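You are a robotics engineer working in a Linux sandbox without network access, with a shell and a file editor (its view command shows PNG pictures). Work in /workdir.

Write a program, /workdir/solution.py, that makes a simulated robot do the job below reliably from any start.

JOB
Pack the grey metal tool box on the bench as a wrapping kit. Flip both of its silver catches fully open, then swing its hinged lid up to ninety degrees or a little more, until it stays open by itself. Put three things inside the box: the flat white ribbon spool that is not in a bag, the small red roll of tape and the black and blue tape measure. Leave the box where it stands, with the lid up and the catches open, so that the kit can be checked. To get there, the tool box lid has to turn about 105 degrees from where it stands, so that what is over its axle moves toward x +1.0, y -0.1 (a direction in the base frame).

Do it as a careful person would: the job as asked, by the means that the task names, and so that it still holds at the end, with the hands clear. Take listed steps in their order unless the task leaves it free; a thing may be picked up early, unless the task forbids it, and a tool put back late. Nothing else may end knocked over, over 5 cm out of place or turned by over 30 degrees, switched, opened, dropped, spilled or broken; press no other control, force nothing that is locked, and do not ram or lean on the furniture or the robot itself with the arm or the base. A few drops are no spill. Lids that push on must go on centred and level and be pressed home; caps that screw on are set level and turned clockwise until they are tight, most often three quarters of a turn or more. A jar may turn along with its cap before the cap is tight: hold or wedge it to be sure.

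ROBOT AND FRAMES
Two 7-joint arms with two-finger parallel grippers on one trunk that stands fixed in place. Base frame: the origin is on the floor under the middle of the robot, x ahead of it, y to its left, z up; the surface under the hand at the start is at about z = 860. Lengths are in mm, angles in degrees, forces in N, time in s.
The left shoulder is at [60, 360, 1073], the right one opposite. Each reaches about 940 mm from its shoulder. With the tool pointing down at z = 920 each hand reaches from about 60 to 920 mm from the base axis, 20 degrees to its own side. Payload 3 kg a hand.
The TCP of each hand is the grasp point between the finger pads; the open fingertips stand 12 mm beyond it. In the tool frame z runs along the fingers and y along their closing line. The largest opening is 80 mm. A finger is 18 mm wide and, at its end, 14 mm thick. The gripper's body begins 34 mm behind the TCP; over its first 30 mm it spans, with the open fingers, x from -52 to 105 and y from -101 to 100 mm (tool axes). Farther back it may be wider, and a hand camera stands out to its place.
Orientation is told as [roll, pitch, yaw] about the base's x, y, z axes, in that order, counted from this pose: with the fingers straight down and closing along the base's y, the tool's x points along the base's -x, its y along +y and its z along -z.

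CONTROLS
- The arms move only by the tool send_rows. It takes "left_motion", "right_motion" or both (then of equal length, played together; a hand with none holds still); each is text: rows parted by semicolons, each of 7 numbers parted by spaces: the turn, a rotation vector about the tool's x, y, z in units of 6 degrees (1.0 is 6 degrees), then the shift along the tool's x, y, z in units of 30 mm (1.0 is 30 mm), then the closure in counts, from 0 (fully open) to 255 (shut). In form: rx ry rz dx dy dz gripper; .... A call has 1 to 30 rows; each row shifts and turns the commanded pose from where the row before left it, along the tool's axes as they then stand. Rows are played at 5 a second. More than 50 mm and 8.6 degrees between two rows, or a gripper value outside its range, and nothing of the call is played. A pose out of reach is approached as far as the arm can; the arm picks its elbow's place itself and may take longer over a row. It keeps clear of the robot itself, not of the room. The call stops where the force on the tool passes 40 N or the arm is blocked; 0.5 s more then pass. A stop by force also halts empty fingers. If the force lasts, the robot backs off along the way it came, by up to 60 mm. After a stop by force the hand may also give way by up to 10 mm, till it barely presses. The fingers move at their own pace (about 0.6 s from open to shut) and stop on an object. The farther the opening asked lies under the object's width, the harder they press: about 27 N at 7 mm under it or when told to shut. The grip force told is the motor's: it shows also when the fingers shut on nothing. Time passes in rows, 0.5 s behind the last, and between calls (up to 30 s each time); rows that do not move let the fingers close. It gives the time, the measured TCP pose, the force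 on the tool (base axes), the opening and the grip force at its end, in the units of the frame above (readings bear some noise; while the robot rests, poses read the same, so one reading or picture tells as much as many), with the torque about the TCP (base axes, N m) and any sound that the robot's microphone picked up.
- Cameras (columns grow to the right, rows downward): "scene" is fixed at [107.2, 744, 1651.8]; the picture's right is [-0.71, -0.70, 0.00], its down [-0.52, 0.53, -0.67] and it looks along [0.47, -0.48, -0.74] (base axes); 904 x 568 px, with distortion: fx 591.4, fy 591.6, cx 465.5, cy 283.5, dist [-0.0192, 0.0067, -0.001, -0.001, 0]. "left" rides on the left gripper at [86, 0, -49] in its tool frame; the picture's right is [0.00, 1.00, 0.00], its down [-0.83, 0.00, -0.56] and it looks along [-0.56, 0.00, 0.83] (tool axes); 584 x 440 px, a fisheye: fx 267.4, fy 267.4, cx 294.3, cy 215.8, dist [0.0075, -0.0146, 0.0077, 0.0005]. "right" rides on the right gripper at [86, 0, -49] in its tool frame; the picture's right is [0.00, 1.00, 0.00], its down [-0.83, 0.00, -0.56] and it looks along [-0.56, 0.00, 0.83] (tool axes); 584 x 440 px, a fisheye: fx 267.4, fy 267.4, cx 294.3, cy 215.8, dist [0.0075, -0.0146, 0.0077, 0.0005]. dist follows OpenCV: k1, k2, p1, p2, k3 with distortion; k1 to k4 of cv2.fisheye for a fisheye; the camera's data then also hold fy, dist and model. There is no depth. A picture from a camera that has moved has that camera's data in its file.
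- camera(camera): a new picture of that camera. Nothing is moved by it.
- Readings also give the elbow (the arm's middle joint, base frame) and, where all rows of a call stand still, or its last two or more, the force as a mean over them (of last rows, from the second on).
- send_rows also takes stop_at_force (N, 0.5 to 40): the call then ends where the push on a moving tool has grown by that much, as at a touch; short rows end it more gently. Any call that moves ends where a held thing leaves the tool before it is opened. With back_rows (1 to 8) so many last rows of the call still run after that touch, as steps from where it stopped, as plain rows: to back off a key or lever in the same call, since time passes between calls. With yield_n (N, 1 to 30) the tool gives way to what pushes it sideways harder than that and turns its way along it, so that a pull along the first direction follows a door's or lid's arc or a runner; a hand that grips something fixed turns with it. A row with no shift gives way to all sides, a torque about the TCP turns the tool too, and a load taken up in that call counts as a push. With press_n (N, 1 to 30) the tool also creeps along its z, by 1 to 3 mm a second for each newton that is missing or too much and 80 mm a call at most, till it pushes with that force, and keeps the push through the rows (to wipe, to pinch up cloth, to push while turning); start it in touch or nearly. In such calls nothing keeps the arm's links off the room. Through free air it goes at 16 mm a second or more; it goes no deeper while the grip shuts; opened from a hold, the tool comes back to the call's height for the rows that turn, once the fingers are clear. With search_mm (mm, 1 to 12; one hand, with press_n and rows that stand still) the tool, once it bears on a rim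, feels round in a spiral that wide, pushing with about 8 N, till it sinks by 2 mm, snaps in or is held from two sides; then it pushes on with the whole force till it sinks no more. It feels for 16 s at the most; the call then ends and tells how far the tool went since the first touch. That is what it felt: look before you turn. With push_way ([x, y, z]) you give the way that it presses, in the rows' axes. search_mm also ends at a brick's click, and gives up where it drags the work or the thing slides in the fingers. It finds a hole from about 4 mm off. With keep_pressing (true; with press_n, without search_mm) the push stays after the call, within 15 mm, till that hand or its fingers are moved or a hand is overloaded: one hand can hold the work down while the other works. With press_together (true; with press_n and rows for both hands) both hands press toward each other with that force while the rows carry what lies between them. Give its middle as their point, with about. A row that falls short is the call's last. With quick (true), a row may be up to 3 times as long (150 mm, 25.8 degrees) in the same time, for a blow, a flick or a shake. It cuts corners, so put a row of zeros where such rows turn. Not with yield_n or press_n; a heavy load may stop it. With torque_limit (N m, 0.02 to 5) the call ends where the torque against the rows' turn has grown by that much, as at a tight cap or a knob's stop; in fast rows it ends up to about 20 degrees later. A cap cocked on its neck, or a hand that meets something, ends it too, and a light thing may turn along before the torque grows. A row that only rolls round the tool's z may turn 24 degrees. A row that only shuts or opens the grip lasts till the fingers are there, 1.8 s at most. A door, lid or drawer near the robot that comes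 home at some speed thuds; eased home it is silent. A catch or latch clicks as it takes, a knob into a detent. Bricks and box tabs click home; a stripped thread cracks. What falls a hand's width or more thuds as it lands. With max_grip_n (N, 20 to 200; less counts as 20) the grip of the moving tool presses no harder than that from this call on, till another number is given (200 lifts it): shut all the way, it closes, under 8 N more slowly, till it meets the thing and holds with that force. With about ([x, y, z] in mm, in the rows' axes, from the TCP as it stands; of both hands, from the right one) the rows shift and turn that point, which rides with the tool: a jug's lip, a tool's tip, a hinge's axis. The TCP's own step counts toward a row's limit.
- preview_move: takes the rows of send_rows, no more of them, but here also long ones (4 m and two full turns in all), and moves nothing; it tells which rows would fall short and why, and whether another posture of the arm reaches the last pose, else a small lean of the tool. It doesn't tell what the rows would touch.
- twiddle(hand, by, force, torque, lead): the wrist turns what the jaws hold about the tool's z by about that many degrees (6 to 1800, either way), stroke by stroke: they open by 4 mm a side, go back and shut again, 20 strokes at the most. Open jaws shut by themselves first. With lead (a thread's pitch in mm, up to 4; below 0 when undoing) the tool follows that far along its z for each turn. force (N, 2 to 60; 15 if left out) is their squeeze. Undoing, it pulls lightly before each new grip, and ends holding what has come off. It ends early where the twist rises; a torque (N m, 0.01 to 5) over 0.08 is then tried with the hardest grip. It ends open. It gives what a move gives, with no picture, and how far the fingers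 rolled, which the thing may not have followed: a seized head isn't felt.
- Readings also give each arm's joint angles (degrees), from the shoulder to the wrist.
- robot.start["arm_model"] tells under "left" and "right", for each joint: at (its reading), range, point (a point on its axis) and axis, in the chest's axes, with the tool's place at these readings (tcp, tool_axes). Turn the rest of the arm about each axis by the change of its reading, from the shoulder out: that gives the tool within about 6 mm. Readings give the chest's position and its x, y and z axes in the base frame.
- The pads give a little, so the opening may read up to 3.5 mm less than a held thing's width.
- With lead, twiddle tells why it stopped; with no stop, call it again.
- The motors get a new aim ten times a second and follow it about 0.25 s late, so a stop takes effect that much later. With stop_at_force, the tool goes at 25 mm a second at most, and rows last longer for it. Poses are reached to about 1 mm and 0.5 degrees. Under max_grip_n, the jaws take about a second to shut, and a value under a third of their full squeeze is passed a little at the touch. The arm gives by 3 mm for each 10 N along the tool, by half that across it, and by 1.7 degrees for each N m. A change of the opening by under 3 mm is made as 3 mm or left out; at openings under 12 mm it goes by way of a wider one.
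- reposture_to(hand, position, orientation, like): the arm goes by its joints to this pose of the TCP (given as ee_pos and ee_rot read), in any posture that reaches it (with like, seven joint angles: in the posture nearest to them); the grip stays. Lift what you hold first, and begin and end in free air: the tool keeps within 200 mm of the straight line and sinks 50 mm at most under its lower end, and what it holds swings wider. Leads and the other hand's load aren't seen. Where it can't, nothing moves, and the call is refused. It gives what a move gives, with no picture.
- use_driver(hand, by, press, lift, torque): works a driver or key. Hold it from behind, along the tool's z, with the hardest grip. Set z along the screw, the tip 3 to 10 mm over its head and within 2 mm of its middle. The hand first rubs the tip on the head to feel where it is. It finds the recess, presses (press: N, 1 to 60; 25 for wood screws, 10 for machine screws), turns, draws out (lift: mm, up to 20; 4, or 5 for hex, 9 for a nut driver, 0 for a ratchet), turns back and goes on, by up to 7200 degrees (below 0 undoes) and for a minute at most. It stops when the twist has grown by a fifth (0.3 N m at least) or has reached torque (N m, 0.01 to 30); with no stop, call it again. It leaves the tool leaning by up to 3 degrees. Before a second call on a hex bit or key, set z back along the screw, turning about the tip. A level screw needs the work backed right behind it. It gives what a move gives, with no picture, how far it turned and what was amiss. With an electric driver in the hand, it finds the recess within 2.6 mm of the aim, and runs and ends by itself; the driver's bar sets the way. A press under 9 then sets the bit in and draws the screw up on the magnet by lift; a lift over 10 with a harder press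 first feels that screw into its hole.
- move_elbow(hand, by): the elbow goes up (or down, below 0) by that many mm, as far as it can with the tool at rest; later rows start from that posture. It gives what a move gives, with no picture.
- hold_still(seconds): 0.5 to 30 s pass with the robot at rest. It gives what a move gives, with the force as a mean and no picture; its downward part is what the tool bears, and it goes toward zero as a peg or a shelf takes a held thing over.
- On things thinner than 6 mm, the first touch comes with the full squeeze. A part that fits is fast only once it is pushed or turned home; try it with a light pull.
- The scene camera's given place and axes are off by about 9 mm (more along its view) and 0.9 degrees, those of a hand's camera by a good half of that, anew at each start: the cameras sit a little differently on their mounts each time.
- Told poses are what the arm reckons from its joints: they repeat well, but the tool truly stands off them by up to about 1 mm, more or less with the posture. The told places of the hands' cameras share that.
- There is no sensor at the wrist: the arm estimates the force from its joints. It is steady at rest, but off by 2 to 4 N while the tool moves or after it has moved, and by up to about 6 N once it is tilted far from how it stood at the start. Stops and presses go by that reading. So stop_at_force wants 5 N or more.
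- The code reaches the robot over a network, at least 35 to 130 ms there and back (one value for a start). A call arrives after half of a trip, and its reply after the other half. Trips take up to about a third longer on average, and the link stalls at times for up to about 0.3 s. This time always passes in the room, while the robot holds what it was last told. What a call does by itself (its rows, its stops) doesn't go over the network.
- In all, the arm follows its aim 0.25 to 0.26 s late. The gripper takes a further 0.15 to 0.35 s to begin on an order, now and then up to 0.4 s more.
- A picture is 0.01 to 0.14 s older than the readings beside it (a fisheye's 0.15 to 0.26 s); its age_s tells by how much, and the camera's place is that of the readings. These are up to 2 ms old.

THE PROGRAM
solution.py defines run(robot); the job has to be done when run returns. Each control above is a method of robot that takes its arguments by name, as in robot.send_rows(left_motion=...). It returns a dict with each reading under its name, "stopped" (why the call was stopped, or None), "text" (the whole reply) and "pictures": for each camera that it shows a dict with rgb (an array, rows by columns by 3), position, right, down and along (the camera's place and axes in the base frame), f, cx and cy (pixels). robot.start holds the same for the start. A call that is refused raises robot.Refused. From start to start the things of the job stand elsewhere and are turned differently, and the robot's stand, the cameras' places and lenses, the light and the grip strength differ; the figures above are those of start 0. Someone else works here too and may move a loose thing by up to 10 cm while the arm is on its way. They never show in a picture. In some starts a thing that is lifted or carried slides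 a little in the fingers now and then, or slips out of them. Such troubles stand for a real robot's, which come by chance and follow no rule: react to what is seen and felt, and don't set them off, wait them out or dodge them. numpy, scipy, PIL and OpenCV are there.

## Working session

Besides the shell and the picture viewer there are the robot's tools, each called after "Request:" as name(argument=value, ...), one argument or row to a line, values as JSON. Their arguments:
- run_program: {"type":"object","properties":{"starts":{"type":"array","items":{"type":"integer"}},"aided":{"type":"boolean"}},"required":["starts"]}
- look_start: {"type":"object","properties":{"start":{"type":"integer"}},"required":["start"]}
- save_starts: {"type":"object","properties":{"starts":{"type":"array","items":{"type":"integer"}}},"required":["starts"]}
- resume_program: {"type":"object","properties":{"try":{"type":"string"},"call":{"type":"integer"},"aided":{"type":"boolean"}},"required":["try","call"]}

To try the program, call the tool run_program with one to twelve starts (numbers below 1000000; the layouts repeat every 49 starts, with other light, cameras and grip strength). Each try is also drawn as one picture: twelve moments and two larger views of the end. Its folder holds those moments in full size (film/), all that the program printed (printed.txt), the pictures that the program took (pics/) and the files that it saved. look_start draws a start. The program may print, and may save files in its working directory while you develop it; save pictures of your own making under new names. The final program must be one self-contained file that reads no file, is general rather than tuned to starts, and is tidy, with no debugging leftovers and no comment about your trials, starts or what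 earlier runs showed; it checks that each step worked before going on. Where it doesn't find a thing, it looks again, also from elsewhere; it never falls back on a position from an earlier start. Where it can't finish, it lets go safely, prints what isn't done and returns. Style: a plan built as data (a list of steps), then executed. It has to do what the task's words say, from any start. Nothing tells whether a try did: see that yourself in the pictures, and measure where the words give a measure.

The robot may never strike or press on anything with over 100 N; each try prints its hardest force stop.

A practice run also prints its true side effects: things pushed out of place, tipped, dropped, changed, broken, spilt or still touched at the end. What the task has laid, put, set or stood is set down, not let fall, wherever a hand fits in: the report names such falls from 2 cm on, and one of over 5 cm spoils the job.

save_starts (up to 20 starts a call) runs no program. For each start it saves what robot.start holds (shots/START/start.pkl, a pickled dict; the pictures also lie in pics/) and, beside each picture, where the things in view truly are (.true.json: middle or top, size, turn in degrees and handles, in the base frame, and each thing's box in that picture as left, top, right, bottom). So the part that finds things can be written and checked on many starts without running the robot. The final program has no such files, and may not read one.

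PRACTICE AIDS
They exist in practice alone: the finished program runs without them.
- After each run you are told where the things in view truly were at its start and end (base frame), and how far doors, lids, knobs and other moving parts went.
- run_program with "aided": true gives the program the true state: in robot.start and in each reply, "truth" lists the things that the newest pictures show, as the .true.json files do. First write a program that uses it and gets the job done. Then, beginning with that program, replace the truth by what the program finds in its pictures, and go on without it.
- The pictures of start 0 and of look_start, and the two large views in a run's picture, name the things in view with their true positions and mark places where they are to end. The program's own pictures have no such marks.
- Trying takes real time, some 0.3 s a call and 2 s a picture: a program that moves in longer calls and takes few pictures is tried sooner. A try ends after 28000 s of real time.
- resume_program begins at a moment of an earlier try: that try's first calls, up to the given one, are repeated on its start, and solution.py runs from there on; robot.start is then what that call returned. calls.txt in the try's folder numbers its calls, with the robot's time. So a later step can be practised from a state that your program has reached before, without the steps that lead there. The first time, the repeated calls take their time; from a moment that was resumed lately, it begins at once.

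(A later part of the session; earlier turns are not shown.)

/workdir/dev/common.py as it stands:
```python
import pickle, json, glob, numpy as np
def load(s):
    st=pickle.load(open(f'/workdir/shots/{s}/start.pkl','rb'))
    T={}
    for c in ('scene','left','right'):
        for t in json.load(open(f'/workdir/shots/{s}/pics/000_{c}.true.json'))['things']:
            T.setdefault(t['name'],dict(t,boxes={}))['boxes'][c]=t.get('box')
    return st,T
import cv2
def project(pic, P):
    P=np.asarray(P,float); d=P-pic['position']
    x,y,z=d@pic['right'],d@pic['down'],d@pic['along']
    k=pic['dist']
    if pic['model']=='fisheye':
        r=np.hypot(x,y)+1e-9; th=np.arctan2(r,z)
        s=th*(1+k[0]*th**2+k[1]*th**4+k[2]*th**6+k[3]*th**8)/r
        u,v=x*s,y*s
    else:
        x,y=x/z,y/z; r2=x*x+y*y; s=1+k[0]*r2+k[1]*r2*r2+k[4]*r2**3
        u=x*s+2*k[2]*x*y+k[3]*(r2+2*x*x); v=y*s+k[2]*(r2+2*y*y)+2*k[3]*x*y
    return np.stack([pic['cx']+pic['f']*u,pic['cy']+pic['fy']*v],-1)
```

View /workdir/dev/m0.png

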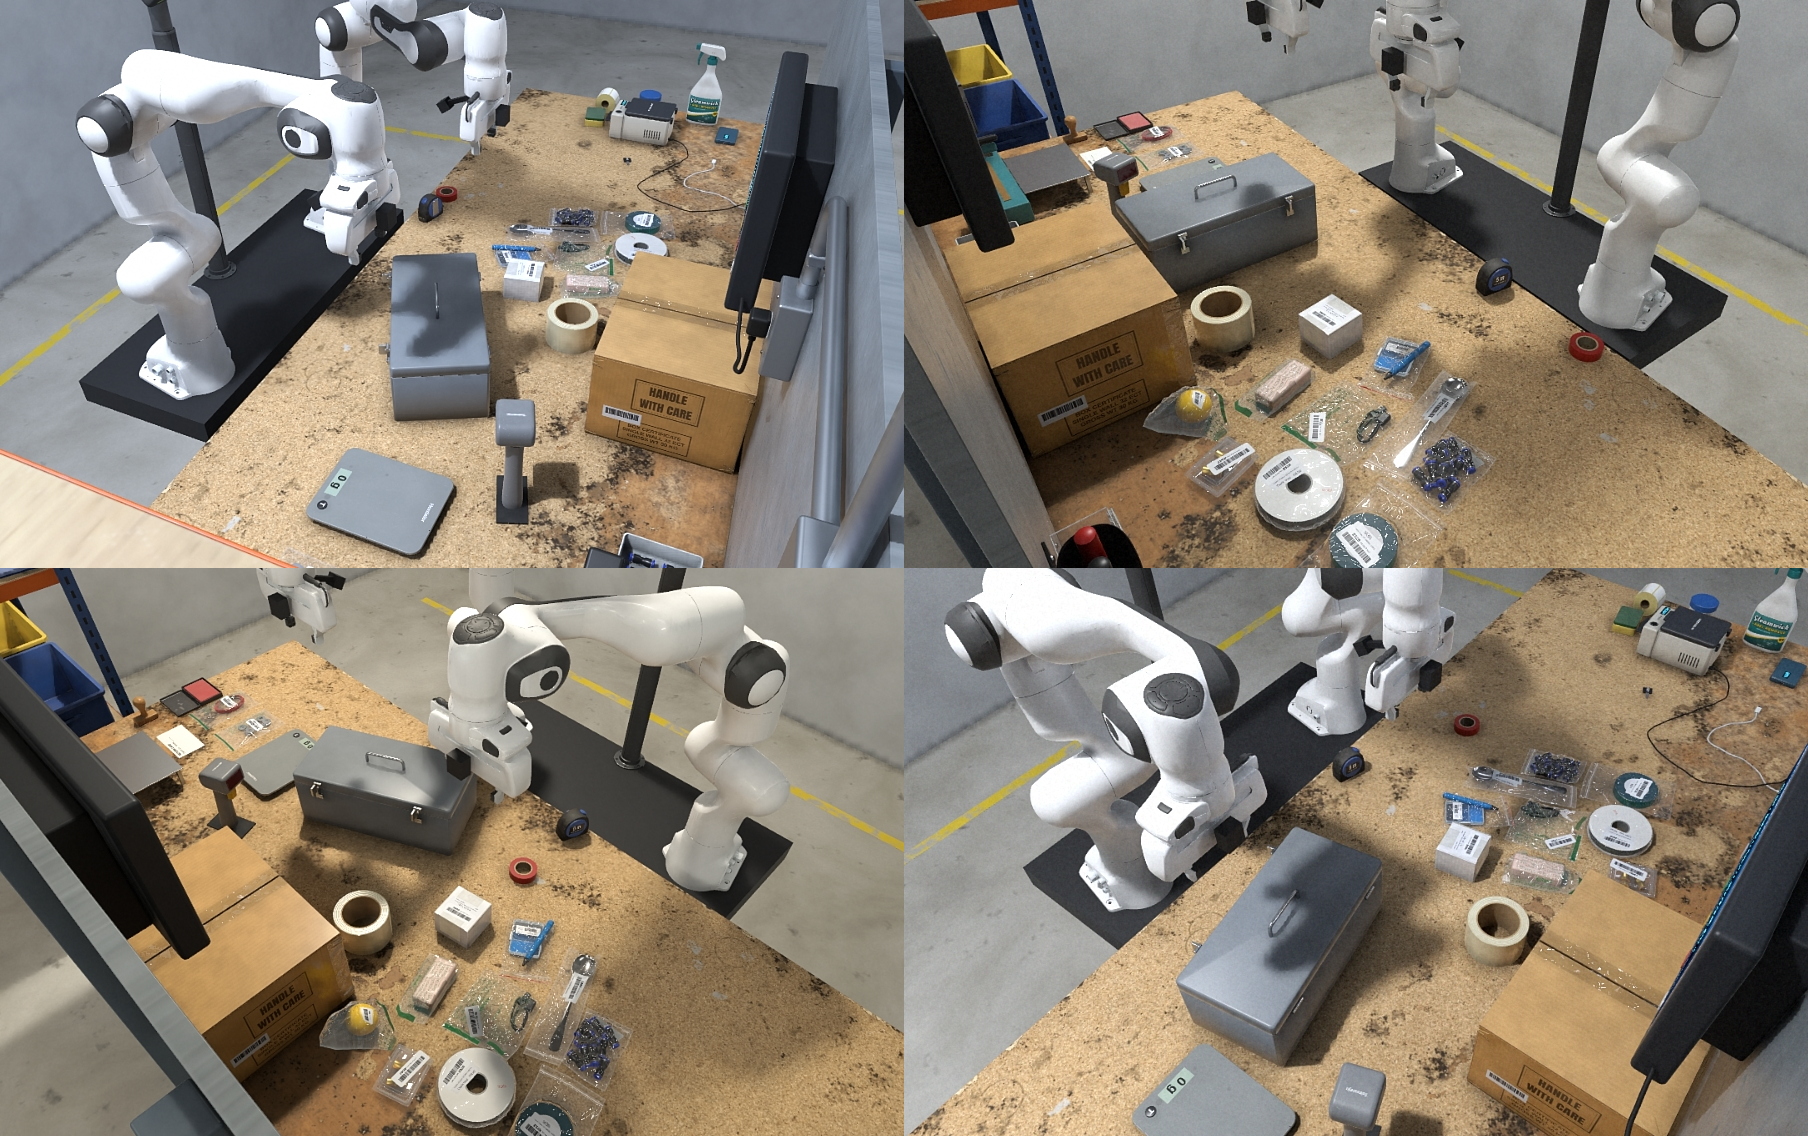

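```bash
cd /workdir; cat > dev/lib0.py <<'E'
import math, pickle
import numpy as np, cv2
from scipy.spatial.transform import Rotation as Rot
R0=np.diag([-1.,1.,-1.])
def rot(axis,deg):
    a=np.asarray(axis,float); return Rot.from_rotvec(a/np.linalg.norm(a)*math.radians(deg)).as_matrix()
def rpy2R(r): return Rot.from_euler('xyz',r,degrees=True).as_matrix()@R0
def R2rpy(R): return Rot.from_matrix(R@R0).as_euler('xyz',degrees=True)
def unit(v): v=np.asarray(v,float); return v/np.linalg.norm(v)
def frame(z,x):
    z=unit(z); x=np.asarray(x,float); x=unit(x-z*(x@z)); return np.stack([x,np.cross(z,x),z],1)
class Rig:
    def __init__(s,robot):
        s.r=robot; s.last=robot.start; s.grip={'left':0,'right':0}; s.n=0
    def pose(s,h): return np.array(s.last[h+'_ee_pos']),rpy2R(s.last[h+'_ee_rot'])
    def rows(s,h,poses,grip,step=45,turn=8):
        p,R=s.pose(h); out=[]
        for p1,R1 in poses:
            p1=np.asarray(p1,float); w=Rot.from_matrix(R.T@R1).as_rotvec(degrees=True)
            n=max(1,math.ceil(max(np.linalg.norm(p1-p)/step,np.linalg.norm(w)/turn)))
            d=(p1-p)/n
            for i in range(n):
                out.append(' '.join(f'{v:.4f}' for v in (*(w/n/6),*(R.T@d/30)))+f' {grip}')
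                R=R@Rot.from_rotvec(w/n,degrees=True).as_matrix()
            p=p1
        return out
    def go(s,h,poses,grip=None,step=45,turn=8,**k):
        if grip is not None: s.grip[h]=grip
        rows=s.rows(h,poses,s.grip[h],step,turn)
        for i in range(0,len(rows),30):
            s.last=s.r.send_rows(**{h+'_motion':';'.join(rows[i:i+30])},**k)
            if s.last['stopped']: break
        p,R=s.pose(h)
        print(h,'t',s.last['time_s'],'err',np.round(p-poses[-1][0],1),round(np.degrees(Rot.from_matrix(R.T@poses[-1][1]).magnitude()),1),'F',s.last[h+'_contact_force'],'open',s.last[h+'_opening'],'q',s.last[h+'_joint angles'],s.last['stopped'],list(s.last.get('pictures',{})))
        return s.last
    def snap(s,c,name):
        r=s.r.camera(camera=c); pickle.dump(r,open(f'{name}.pkl','wb')); return r
def truth(r): return {t['name']:t for t in (r['truth']['things'] if isinstance(r['truth'],dict) else r['truth'])}
def boxframe(T):
    b=T['tool box']; c=np.array(b['centre']); c[2]=860
    return c,rot([0,0,1],b['yaw'])
def lookat(eye,target,down):
    # tool pose that puts the hand camera at eye looking at target
    a=unit(np.asarray(target,float)-eye); d=unit(np.asarray(down,float)-a*(a@down)); r=np.cross(d,a)
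    C=np.stack([r,d,a],1); Ct=np.array([[0,1,0],[-.827,0,-.5623],[-.5623,0,.827]]).T
    R=C@Ct.T; R=Rot.from_matrix(R).as_matrix()
    return eye-R@np.array([86,0,-49.]),R
E
cat > dev/e1.py <<'E'
def run(robot):
    g=Rig(robot); print(type(robot.start['truth'])); T=truth(robot.start); c,B=boxframe(T)
    W=lambda *v: c+B@np.array(v,float)
    def tl(tilt,yaw=0): return B@rot([0,0,1],yaw)@rot([1,0,0],tilt)@frame([0,0,-1],[0,-1,0])
    r=g.go('right',[(W(120,-130,260),tl(0))]); print(r['text']); print(r.keys())
    r=g.snap('right','a0'); print(r['text']); print(r.keys())
    g.go('right',[(W(120,-125,165),tl(15))]); g.snap('right','a1')
    g.go('right',[(W(120,-135,125),tl(45))]); g.snap('right','a2'); g.snap('scene','s2')
    g.go('right',[(W(70,-135,125),tl(45))]); g.snap('right','a3')
    g.go('right',[(W(165,-135,125),tl(45))]); g.snap('right','a4')
    g.go('right',[(W(120,-135,230),tl(20)),(W(0,-30,200),tl(20))]); g.snap('right','a5')
    g.go('right',[(W(0,-30,260),tl(0)),(W(230,-30,260),tl(0,90)),(W(230,-80,150),tl(20,90))]); g.snap('right','a6')
    g.go('right',[(W(230,-80,300),tl(0,90))])
    s=np.array(T['ribbon spool']['centre'])
    g.go('left',[(s+[-40,0,200],rot([0,1,0],-15)@R0)]); g.snap('left','b0')
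    g.go('left',[(s+[-20,0,70],rot([0,1,0],-20)@R0)]); g.snap('left','b1')
    g.go('left',[(s+[-110,0,40],rot([0,1,0],-35)@R0)]); g.snap('left','b2'); g.snap('scene','s3')
    g.go('left',[(s+[-110,0,200],R0)])
    for n,k in (('tape measure','m'),('insulating tape','r')):
        s=np.array(T[n]['centre'])
        g.go('left',[(s+[0,0,200],R0)]); g.snap('left',k+'0')
        g.go('left',[(s+[0,0,75],R0)]); g.snap('left',k+'1')
        g.go('left',[(s+[0,0,200],R0)])
E
cat dev/lib0.py dev/e1.py > solution.py
```

```text
(no output)
```

Request:
run_program(
  starts=[0],
  aided=true,
)

```text
start 0: the program ran to its end; ended at 34 s after 34 calls; force stops 0; side effects: none; picture: runs/004_start0/film.png
truly, at the start (base frame, mm): left tool box catch middle [533.0, -19.0, 980.0], turned to 0.0 degrees (shut 0.0, open 80.0); right tool box catch middle [513.0, -258.0, 980.0], turned to 0.0 degrees (shut 0.0, open 80.0); tool box lid middle [626.0, -153.0, 1000.0], turned to -0.0 degrees (shut 0.0, open 105.0); ribbon spool middle [927.0, 447.0, 872.0], turned -90.0 degrees; insulating tape middle [324.0, 474.0, 869.0], turned 180.0 degrees; tool box middle [626.0, -153.0, 920.0], turned -95.0 degrees; tape measure middle [394.0, 330.0, 893.0], turned -91.0 degrees; small white box middle [698.0, 183.0, 890.0], turned -81.0 degrees; bagged tool handle middle [648.0, 322.0, 871.0], turned -54.0 degrees; barcode scanner trigger middle [868.0, -379.0, 985.0], turned to -0.0 degrees (shut 0.0, open 12.0); barcode scanner middle [880.0, -410.0, 956.0], turned -160.0 degrees; bagged spoon middle [685.0, 450.0, 867.0], turned -70.0 degrees; bagged pink case middle [854.0, 245.0, 876.0], turned -70.0 degrees; bagged strap middle [799.0, 372.0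, 869.0], turned -78.0 degrees
truly, at the end (base frame, mm): left tool box catch middle [533.0, -19.0, 980.0], turned to 0.0 degrees (shut 0.0, open 80.0); right tool box catch middle [513.0, -258.0, 980.0], turned to 0.0 degrees (shut 0.0, open 80.0); tool box lid middle [626.0, -153.0, 1000.0], turned to -0.0 degrees (shut 0.0, open 105.0); ribbon spool middle [927.0, 447.0, 872.0], turned -90.0 degrees; insulating tape middle [324.0, 474.0, 869.0], turned 180.0 degrees; tool box middle [626.0, -153.0, 920.0], turned -95.0 degrees; tape measure middle [394.0, 330.0, 893.0], turned -91.0 degrees; parcel scale tare button middle [584.0, -565.0, 879.0], slid to -0.0 (shut 0.0, open 2.0); parcel scale middle [670.0, -510.0, 869.0], turned -90.0 degrees; barcode scanner trigger middle [868.0, -379.0, 985.0], turned to -0.0 degrees (shut 0.0, open 12.0); barcode scanner middle [880.0, -410.0, 956.0], turned -160.0 degrees; bagged spoon middle [685.0, 450.0, 867.0], turned -70.0 degrees; bagged tool handle middle [648.0, 322.0, 871.0], turned -54.0 degrees; bag of air fittings middle [720.0, 550.0, 875.0], turned -75.0 degrees
truly, parts that move: left tool box catch turns from 0 (shut) to 80 (open) degrees: 0 at the start, 0 to 0 on the way, 0 at the end; right tool box catch turns from 0 (shut) to 80 (open) degrees: 0 at the start, 0 to 0 on the way, 0 at the end; tool box lid turns from 0 (shut) to 105 (open) degrees: -0 at the start, -0 to -0 on the way, -0 at the end; barcode scanner trigger turns from 0 (shut) to 12 (open) degrees: -0 at the start, -0 to -0 on the way, -0 at the end; parcel scale tare button slides from 0 (shut) to 2 (open) mm: -0 at the start, -0 to -0 on the way, -0 at the end; clamshell lid turns from 0 (shut) to 170 (open) degrees: -0 at the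 start, -0 to -0 on the way, -0 at the end
left_ee_pos', 'left_ee_rot', 'left_contact_force', 'left_torque', 'left_opening', 'left_finger_force', 'left_joint angles', 'left_elbow', 'right_ee_pos', 'right_ee_rot', 'right_contact_force', 'right_torque', 'right_opening', 'right_finger_force', 'right_joint angles', 'right_elbow', "right joints allow a turn about the tool's z of", 'chest position', 'chest axes', 'truth', 'pictures'])
taken
dict_keys(['stopped', 'text', 'taken', 'truth', 'pictures'])
right t 3.0 err [-0.5  0.2  0.6] 0.3 F [0.6, 1.3, -0.8] open 80.0 q [5.2, -21.2, 8.9, 152.6, -2.9, 34.2, 20.8] None []
right t 4.7 err [-0.4  0.2 -0.6] 0.3 F [-0.4, 2.2, -1.5] open 80.0 q [-43.4, -28.9, 57.8, 170.2, -21.2, -17.9, 48.4] None []
right t 6.0 err [ 0.3 -0.6  0.4] 0.2 F [0.5, 0.7, -1.6] open 80.0 q [-42.2, -30.4, 65.0, 166.4, -17.1, -13.1, 52.5] None []
right t 7.6 err [ 0.4  0.4 -0.2] 0.5 F [1.7, 1.2, -1.9] open 80.0 q [-44.9, -25.7, 50.0, 172.6, -24.2, -22.8, 41.2] None []
right t 10.5 err [ 0.1 -0.2 -0.7] 0.3 F [0.6, 0.6, -1.9] open 80.0 q [20.4, -1.9, 2.4, 128.2, -15.7, 37.0, 39.2] None []
right t 14.8 err [ 0.5 -0.8  0.4] 0.5 F [1.8, 2.4, -0.7] open 80.0 q [10.6, -8.9, -18.3, 138.6, 22.2, 52.6, -106.6] None []
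right t 16.4 err [0.5 0.5 0. ] 0.2 F [0.0, 1.4, -1.3] open 80.0 q [8.6, -17.0, -9.2, 123.5, -3.0, 73.4, -84.3] None []
left t 19.1 err [-0.2  0.2 -0.2] 0.1 F [0.1, 1.4, 0.2] open 80.0 q [-6.4, 54.4, 0.0, 39.0, 1.7, 71.8, -6.7] None []
left t 20.6 err [ 0.6 -0.1  1.1] 0.2 F [0.4, 2.2, -0.8] open 80.0 q [-6.4, 57.7, 0.5, 54.0, 2.3, 48.4, -7.6] None []
left t 22.0 err [0.4 0.5 0. ] 0.2 F [0.8, 1.7, -0.5] open 80.0 q [-11.9, 38.3, 6.5, 101.4, 6.5, 5.6, -14.4] None []
left t 24.0 err [-0.2 -0.4  0.3] 0.2 F [-0.7, 1.9, 0.1] open 80.0 q [-6.3, 45.2, -0.5, 50.7, 0.4, 83.8, -6.5] None []
left t 26.7 err [0.5 0.8 0.9] 0.3 F [1.7, 1.5, 0.1] open 80.0 q [0.4, -40.1, 4.1, 152.0, 2.8, 67.9, 2.6] None []
left t 28.2 err [-2.1 -0.5  1. ] 0.6 F [-0.8, 1.5, 0.5] open 80.0 q [0.8, -29.5, 4.9, 164.2, 3.4, 45.8, 2.3] None []
left t 29.6 err [ 0.5  0.4 -0.7] 0.2 F [0.8, 1.9, 0.0] open 80.0 q [0.6, -39.9, 4.0, 152.1, 2.8, 67.7, 2.7] None []
left t 31.0 err [ 0.2 -0.2 -0.2] 0.2 F [0.4, -0.2, 0.5] open 80.0 q [-10.7, -50.7, -11.5, 161.1, -9.4, 69.1, -14.8] None []
left t 32.4 err [-0.4  0.9  0.8] 0.2 F [0.8, 1.9, -0.3] open 80.0 q [-12.1, -37.5, -14.7, 173.4, -13.1, 44.0, -14.4] None []
left t 33.8 err [ 0.7 -0.6 -0.2] 0.1 F [-0.4, 1.6, -1.0] open 80.0 q [-10.9, -50.6, -11.3, 161.1, -9.3, 69.1, -14.7] None []
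```

```bash
cd /workdir; ls runs/004_start0 runs/004_start0/pics; head -40 runs/004_start0/printed.txt | cut -c1-400; cat runs/004_start0/calls.txt | cut -c1-150 | head -5; python3 - <<'E'
import pickle,cv2,numpy as np,glob
def im(n):
    r=pickle.load(open(glob.glob(f'runs/004_start0/**/{n}.pkl',recursive=True)[0],'rb')); return list(r['pictures'].values())[0]['rgb'][...,::-1]
ims=[im(n) for n in 'a0 a1 a2 a3 a4 a5 a6 b1 b2'.split()]
cv2.imwrite('dev/m0.png',np.vstack([np.hstack(ims[i*3:i*3+3]) for i in range(3)]))
E
```

```text
runs/004_start0:
a0.pkl
a1.pkl
a2.pkl
a3.pkl
a4.pkl
a5.pkl
a6.pkl
b0.pkl
b1.pkl
b2.pkl
calls.txt
film
film.png
m0.pkl
m1.pkl
pics
printed.txt
r0.pkl
r1.pkl
s2.pkl
s3.pkl
solution.py

runs/004_start0/pics:
000_left.json
000_left.png
000_right.json
000_right.png
000_scene.json
000_scene.png
002_right.json
002_right.png
004_right.json
004_right.png
006_right.json
006_right.png
007_scene.json
007_scene.png
009_right.json
009_right.png
011_right.json
011_right.png
014_right.json
014_right.png
016_right.json
016_right.png
020_left.json
020_left.png
022_left.json
022_left.png
025_left.json
025_left.png
026_scene.json
026_scene.png
029_left.json
029_left.png
032_left.json
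032_left.png
035_left.json
035_left.png
037_left.json
037_left.png
<class 'list'>
right t 1.6 err [ 0.3 -0.1 -0.2] 0.1 F [0.2, 1.5, 0.5] open 80.0 q [6.7, -21.3, 5.7, 133.7, 2.2, 67.4, 16.3] None []
time_s: 1.6
left_ee_pos: [618.1, 243.9, 1238.1]
left_ee_rot: [0.0, 0.1, 0.0]
left_contact_force: [-0.2, 1.1, -1.7]
left_torque: [-0.15, 0.14, 0.13]
left_opening: 80.0
left_finger_force: 0.0
left_joint angles: [6.3, 2.1, 5.6, 91.3, -0.2, 86.7, 11.9]
left_elbow: [151.9, 342.0, 1386.1]
right_ee_pos: [486.3, -261.3, 1119.8]
right_ee_rot: [0.0, -0.1, -5.1]
right_contact_force: [0.2, 1.5, 0.5]
right_torque: [-0.06, 0.12, 0.21]
right_opening: 80.0
right_finger_force: 0.0
right_joint angles: [6.7, -21.3, 5.7, 133.7, 2.2, 67.4, 16.3]
right_elbow: [21.0, -356.1, 1397.0]
right joints allow a turn about the tool's z of: [110.0, -280.0]
chest position: [0.1, 0.1, 1073.1]
chest axes: [[1.0, -0.0001, -0.0001], [0.0001, 1.0, -0.0001], [0.0001, 0.0001, 1.0]]
dict_keys(['stopped', 'text', 'time_s', 'left_ee_pos', 'left_ee_rot', 'left_contact_force', 'left_torque', 'left_opening', 'left_finger_force', 'left_joint angles', 'left_elbow', 'right_ee_pos', 'right_ee_rot', 'right_contact_force', 'right_torque', 'right_opening', 'right_finger_force', 'right_joint angles', 'right_elbow', "right joints allow a turn about the tool's z of", 'chest position', 'ches
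taken
dict_keys(['stopped', 'text', 'taken', 'truth', 'pictures'])
right t 3.0 err [-0.5  0.2  0.6] 0.3 F [0.6, 1.3, -0.8] open 80.0 q [5.2, -21.2, 8.9, 152.6, -2.9, 34.2, 20.8] None []
right t 4.7 err [-0.4  0.2 -0.6] 0.3 F [-0.4, 2.2, -1.5] open 80.0 q [-43.4, -28.9, 57.8, 170.2, -21.2, -17.9, 48.4] None []
right t 6.0 err [ 0.3 -0.6  0.4] 0.2 F [0.5, 0.7, -1.6] open 80.0 q [-42.2, -30.4, 65.0, 166.4, -17.1, -13.1, 52.5] None []
right t 7.6 err [ 0.4  0.4 -0.2] 0.5 F [1.7, 1.2, -1.9] open 80.0 q [-44.9, -25.7, 50.0, 172.6, -24.2, -22.8, 41.2] None []
right t 10.5 err [ 0.1 -0.2 -0.7] 0.3 F [0.6, 0.6, -1.9] open 80.0 q [20.4, -1.9, 2.4, 128.2, -15.7, 37.0, 39.2] None []
right t 14.8 err [ 0.5 -0.8  0.4] 0.5 F [1.8, 2.4, -0.7] open 80.0 q [10.6, -8.9, -18.3, 138.6, 22.2, 52.6, -106.6] None []
right t 16.4 err [0.5 0.5 0. ] 0.2 F [0.0, 1.4, -1.3] open 80.0 q [8.6, -17.0, -9.2, 123.5, -3.0, 73.4, -84.3] None []
left t 19.1 err [-0.2  0.2 -0.2] 0.1 F [0.1, 1.4, 0.2] open 80.0 q [-6.4, 54.4, 0.0, 39.0, 1.7, 71.8, -6.7] None []
left t 20.6 err [ 0.6 -0.1  1.1] 0.2 F [0.4, 2.2, -0.8] open 80.0 q [-6.4, 57.7, 0.5, 54.0, 2.3, 48.4, -7.6] None []
left t 22.0 err [0.4 0.5 0. ] 0.2 F [0.8, 1.7, -0.5] open 80.0 q [-11.9, 38.3, 6.5, 101.4, 6.5, 5.6, -14.4] None []
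left t 24.0 err [-0.2 -0.4  0.3] 0.2 F [-0.7, 1.9, 0.1] open 80.0 q [-6.3, 45.2, -0.5, 50.7, 0.4, 83.8, -6.5] None []
left t 26.7 err [0.5 0.8 0.9] 0.3 F [1.7, 1.5, 0.1] open 80.0 q [0.4, -40.1, 4.1, 152.0, 2.8, 67.9, 2.6] None []
left t 28.2 err [-2.1 -0.5  1. ] 0.6 F [-0.8, 1.5, 0.5] open 80.0 q [0.8, -29.5, 4.9, 164.2, 3.4, 45.8, 2.3] None []
left t 29.6 err [ 0.5  0.4 -0.7] 0.2 F [0.8, 1.9, 0.0] open 80.0 q [0.6, -39.9, 4.0, 152.1, 2.8, 67.7, 2.7] None []
left t 31.0 err [ 0.2 -0.2 -0.2] 0.2 F [0.4, -0.2, 0.5] open 80.0 q [-10.7, -50.7, -11.5, 161.1, -9.4, 69.1, -14.8] None []
1 1.6 s send_rows
2 1.7 s camera
3 3.0 s send_rows
4 3.1 s camera
5 4.7 s send_rows
```

View /workdir/dev/m0.png

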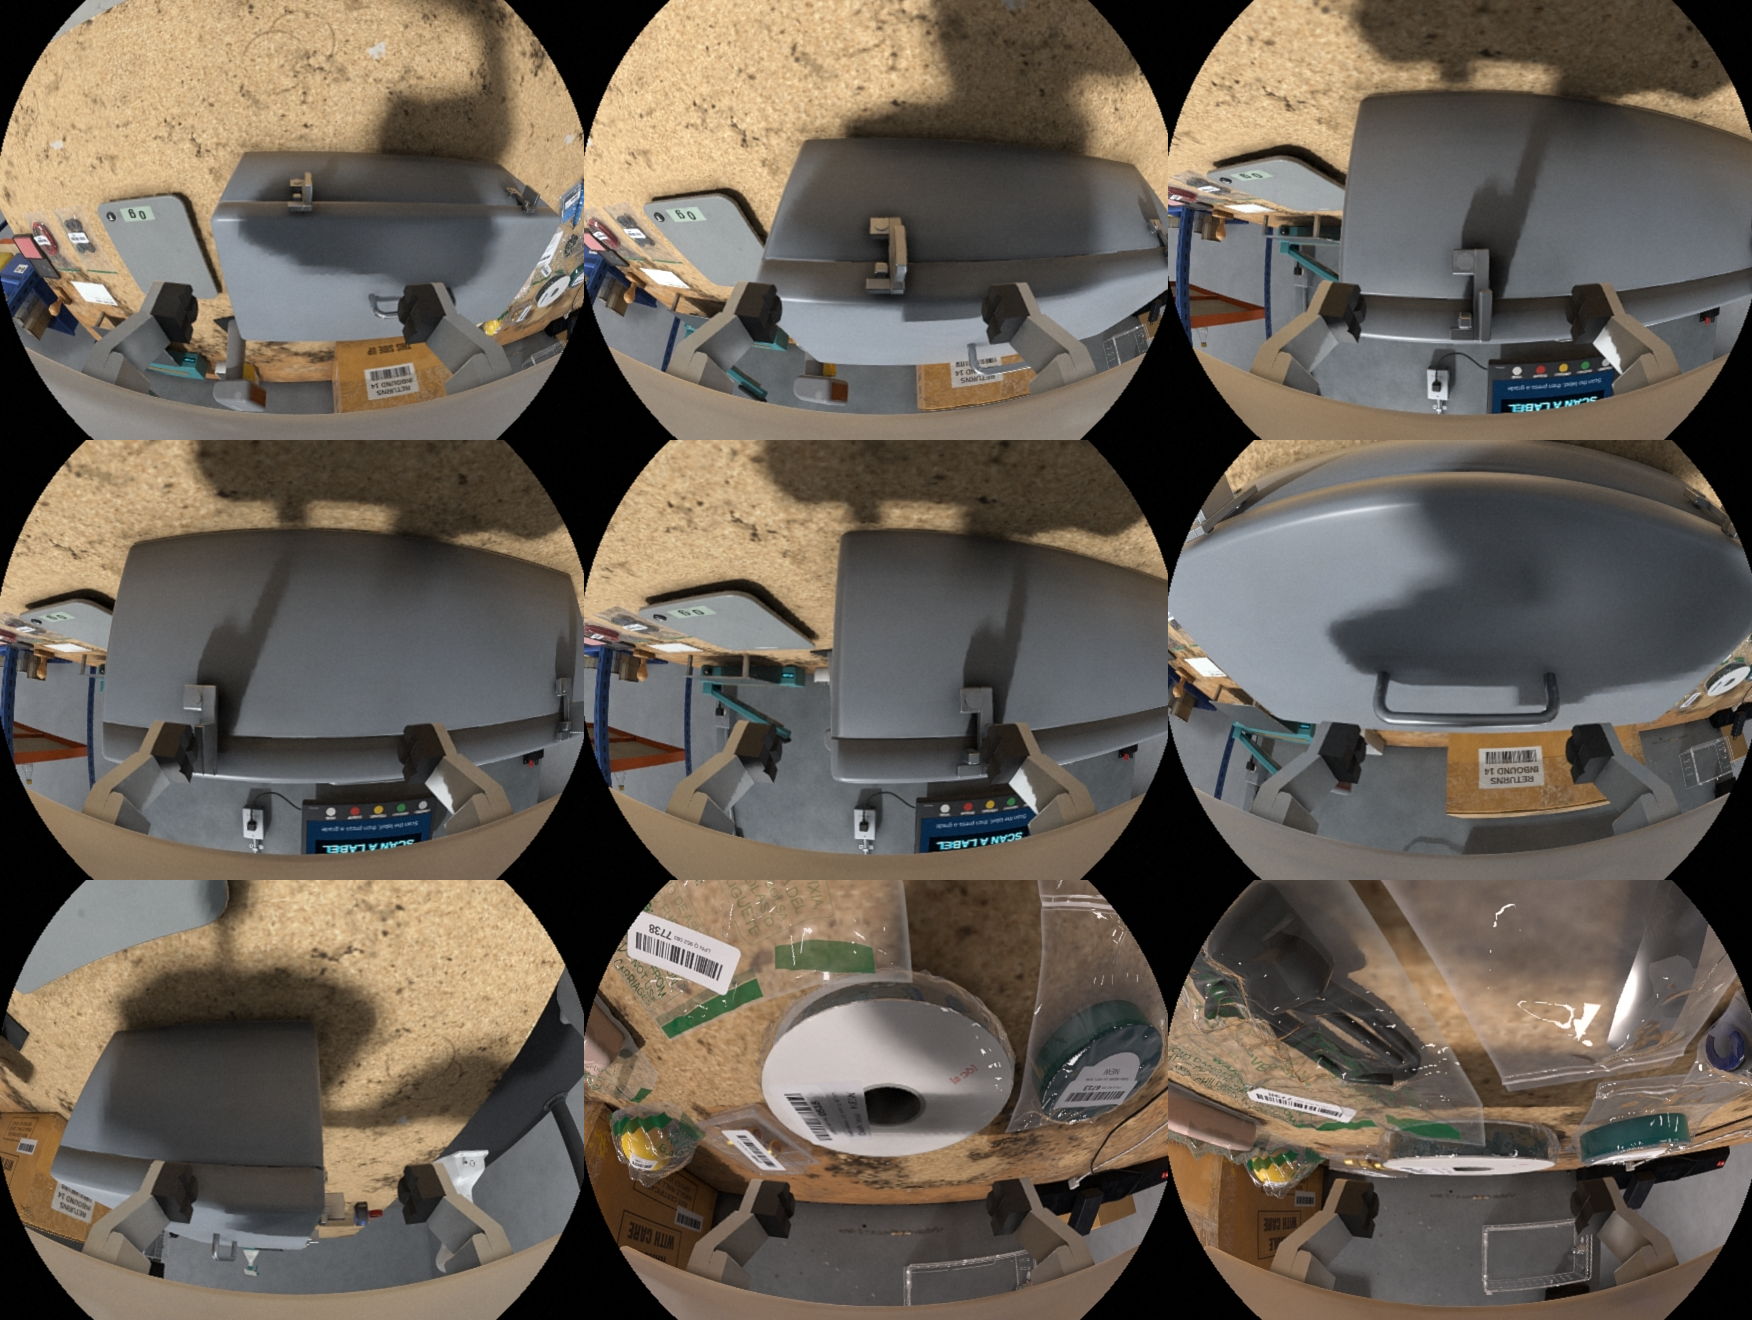

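```bash
cd /workdir; cat >> dev/common.py <<'E'
import sys; sys.path.insert(0,'/workdir/dev')
def ortho(pic,o,u,v,ur,vr,s=6,grid=10):
    us=np.arange(ur[0],ur[1],1/s); vs=np.arange(vr[1],vr[0],-1/s)
    P=o+us[None,:,None]*u+vs[:,None,None]*v
    m=project(pic,P).astype(np.float32)
    im=cv2.remap(np.ascontiguousarray(pic['rgb'][...,::-1]),m[...,0],m[...,1],cv2.INTER_CUBIC)
    if grid:
        ov=im.copy()
        for a in range(int(np.ceil(ur[0]/grid))*grid,int(ur[1]),grid):
            x=int((a-ur[0])*s); cv2.line(ov,(x,0),(x,im.shape[0]),(0,255,255),1); cv2.putText(im,str(a),(x+2,10),0,.35,(0,0,255))
        for a in range(int(np.ceil(vr[0]/grid))*grid,int(vr[1]),grid):
            y=int((vr[1]-a)*s); cv2.line(ov,(0,y),(im.shape[1],y),(0,255,255),1); cv2.putText(im,str(a),(2,y-2),0,.35,(0,0,255))
        im=cv2.addWeighted(im,.8,ov,.2,0)
    return im
def pk(run,n):
    r=pickle.load(open(glob.glob(f'/workdir/runs/{run}*/{n}.pkl')[0],'rb')); return list(r['pictures'].values())[0]
def tile(ims,n,name='m0'):
    h=max(i.shape[0] for i in ims); w=max(i.shape[1] for i in ims)
    ims=[cv2.copyMakeBorder(i if i.ndim==3 else cv2.cvtColor(i,cv2.COLOR_GRAY2BGR),0,h-i.shape[0],0,w-i.shape[1],cv2.BORDER_CONSTANT) for i in ims]
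    while len(ims)%n: ims.append(ims[0]*0)
    cv2.imwrite(f'/workdir/dev/{name}.png',np.vstack([np.hstack(ims[i:i+n]) for i in range(0,len(ims),n)]))
E
python3 - <<'E'
import sys; sys.path.insert(0,'dev')
from common import *; from lib0 import *
st,T=load(0); c,B=boxframe(T); X,Y,Z=B.T
g=lambda im: np.clip(im*1.7,0,255).astype(np.uint8)
ims=[g(ortho(pk('004',n),c-101*Y,X,Z,(90,150),(85,150),8)) for n in ('a2','a3','a4')]
ims+=[g(ortho(pk('004',n),c+135*Z,X,Y,(90,150),(-135,-70),8)) for n in ('a0','a1')]
ims+=[g(ortho(pk('004','a1'),c-112*X*-1,Y,Z,(-130,-70),(85,150),8))]
ims[-1]=g(ortho(pk('004','a2'),c-112*X,Y,Z,(-130,-70),(85,150),8))
ims[-1]=g(ortho(pk('004','a3'),c-126*X,Y,Z,(-130,-70),(85,150),8))
tile(ims,3)
ims=[ortho(pk('004','a5'),c,X,Z,(-75,75),(120,190),5),g(ortho(pk('004','a6'),c+190*X,Y,Z,(-120,30),(90,160),5))]
s=np.array(T['ribbon spool']['centre']); s[2]=883
ims+=[ortho(pk('004',n),s,np.array([1,0,0]),np.array([0,1,0]),(-80,80),(-80,80),4.6) for n in ('b0','b1')]
tile(ims,2,'m1')
E
```

```text
(no output)
```

View /workdir/dev/m0.png

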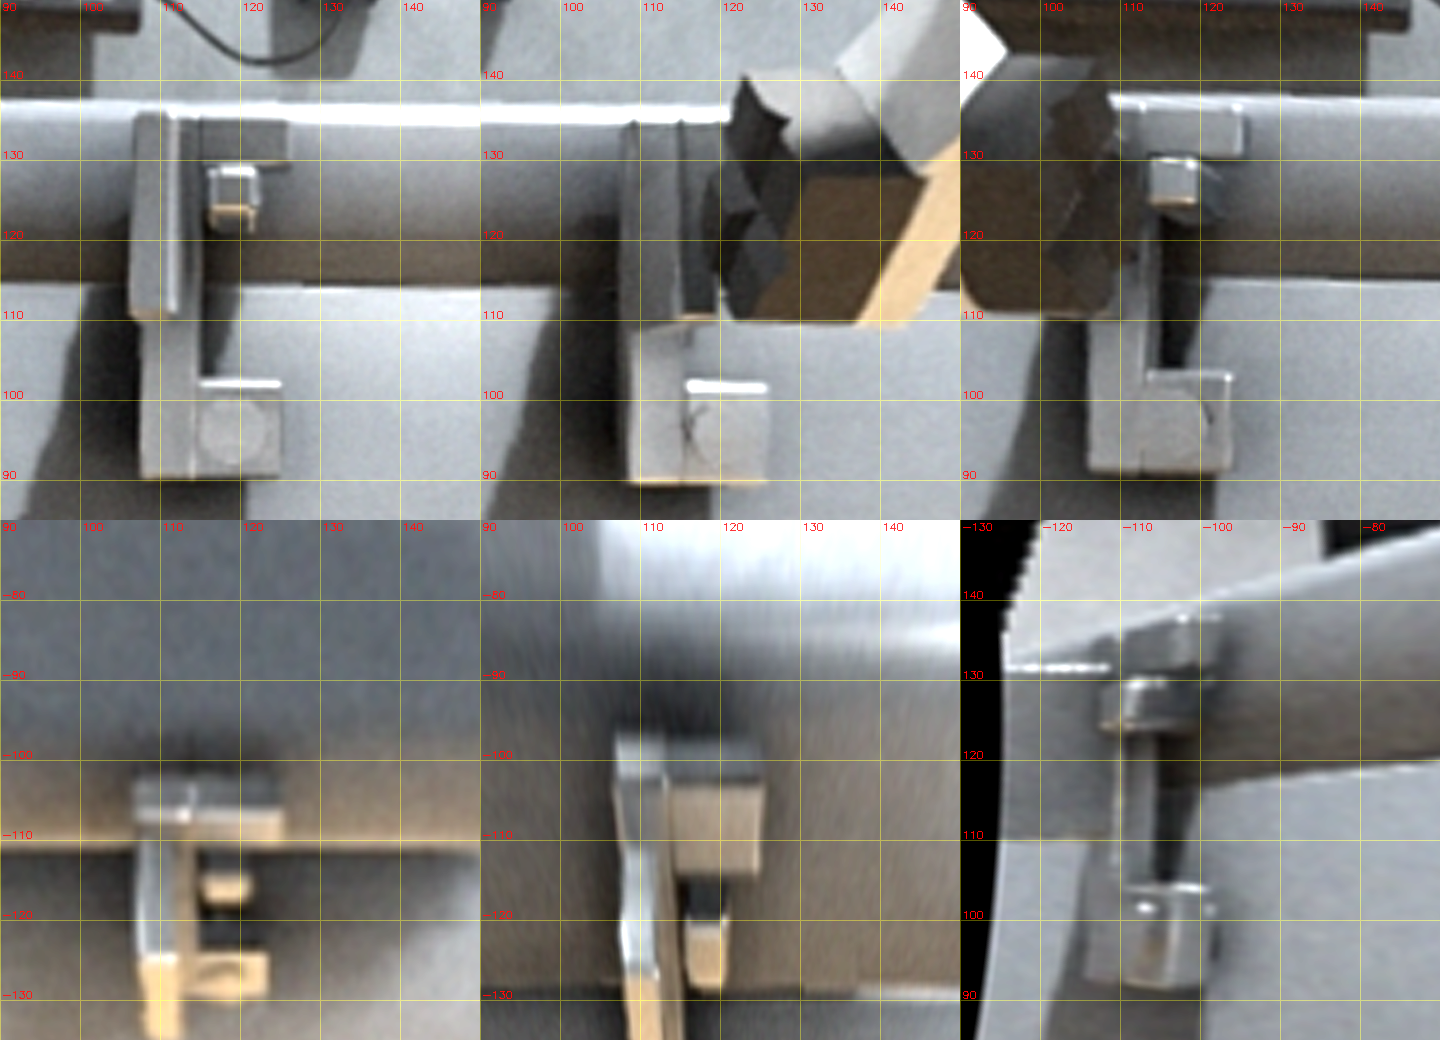

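View /workdir/dev/m1.png

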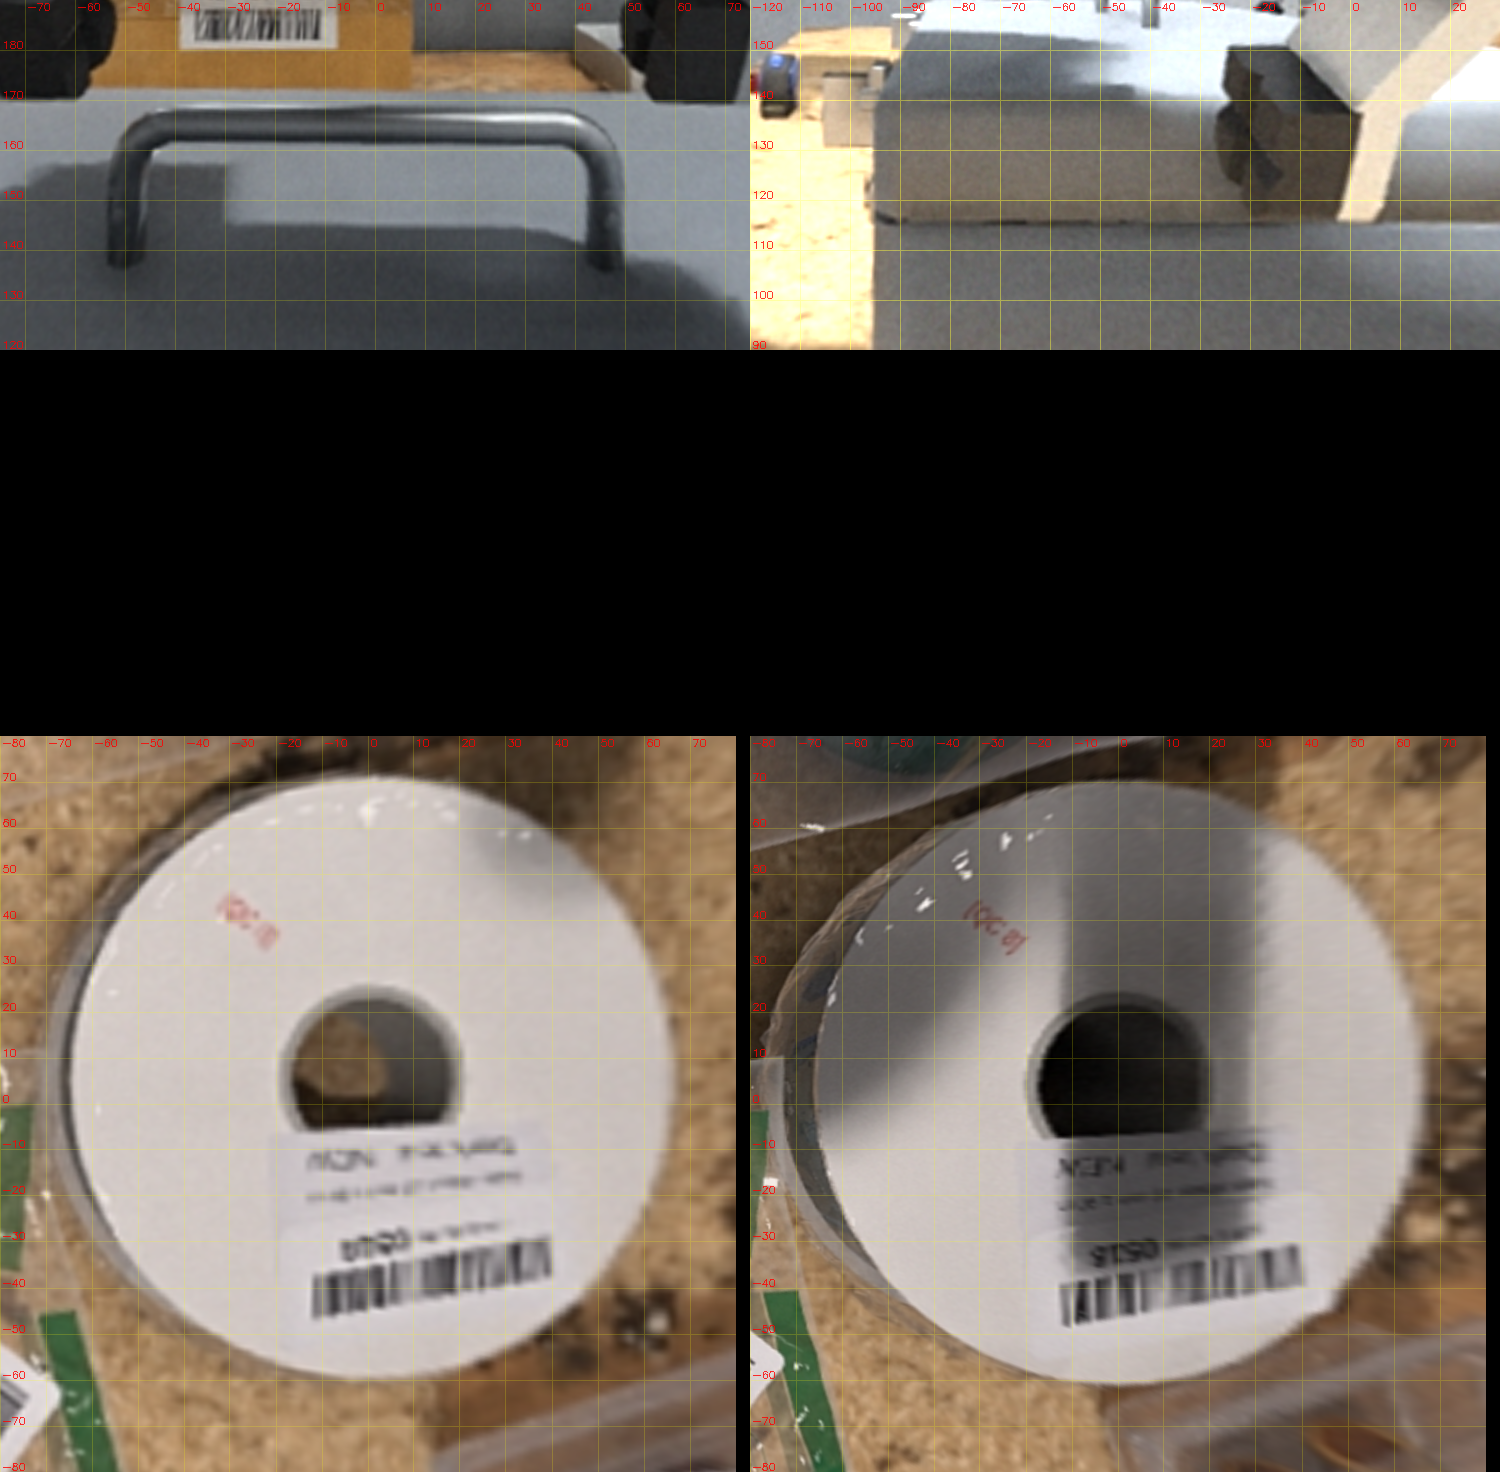

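```bash
cd /workdir; cat > dev/e2.py <<'E'
def now(g,cam='scene'):
    T=truth(g.r.camera(camera=cam)); print({k:(v.get('now'),v['centre'],v.get('yaw'),v.get('tilt')) for k,v in T.items() if 'tool box' in k or 'spool' in k})
def run(robot):
    g=Rig(robot); T=truth(robot.start); c,B=boxframe(T)
    W=lambda *v: c+B@np.array(v,float)
    def tl(tilt,yaw=0): return B@rot([1,0,0],tilt)@rot([0,0,1],yaw)@frame([0,0,-1],[0,-1,0])
    s=np.array(T['ribbon spool']['centre']); s[2]=860
    R=rot([0,1,0],-20)@R0
    g.go('left',[(s+[-20,0,120],R)],grip=255)
    g.go('left',[(s+[-6,5,50],R)])
    g.go('left',[(s+[-4,5,16],R)],step=3,stop_at_force=8); print(g.pose('left')[0]-s); g.snap('left','b0')
    g.go('left',[(s+[-6,5,50],R)])
    g.go('left',[(s+[-45,5,50],R)])
    g.go('left',[(s+[-45,5,16],R)],step=3,stop_at_force=8); print(g.pose('left')[0]-s)
    g.go('left',[(s+[-100,0,200],R)])
    R=tl(12)
    for px in (120,-120):
        def P(th,r=28,off=-6):
            a=math.radians(th); e=W(px+off*math.cos(a)-r*math.sin(a)+14,-119,102+off*math.sin(a)+r*math.cos(a))
            return e-12*R[:,2]
        g.go('right',[(P(-25)+[0,0,100],R),(P(-25),R)],grip=255)
        for th in range(-10,91,10):
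            g.go('right',[(P(th),R)],step=3,stop_at_force=15); print(th,np.round(B.T@g.last['right_contact_force'],1))
            if th in(10,40,70,80,90): now(g,'right')
        g.go('right',[(P(80)+[0,0,100],R)]); now(g,'right')
    hinge=W(0,98,120)
    def H(th): return hinge+B@rot([1,0,0],-th)@np.array([0,-98,51.])
    R=tl(0,-90)
    g.go('right',[(H(0)+[0,0,80],R)],grip=100)
    g.go('right',[(H(0),R)],step=10,stop_at_force=10)
    g.go('right',[(H(0),R)]*5,grip=255)
    for th in range(5,41,5):
        g.go('right',[(H(th),tl(-th*0.6,-90))],step=5); print(th,np.round(B.T@g.last['right_contact_force'],1))
    now(g); g.snap('right','a0')
    g.go('right',[(H(th),tl(-th*0.6,-90)) for th in range(35,9,-5)],step=5); now(g)
    g.go('right',[g.pose('right')]*5,grip=100); print(g.last['text']); now(g)
    g.go('right',[(H(0)+[0,0,150],R)]); now(g)
E
cat dev/lib0.py dev/e2.py > solution.py
```

```text
(no output)
```

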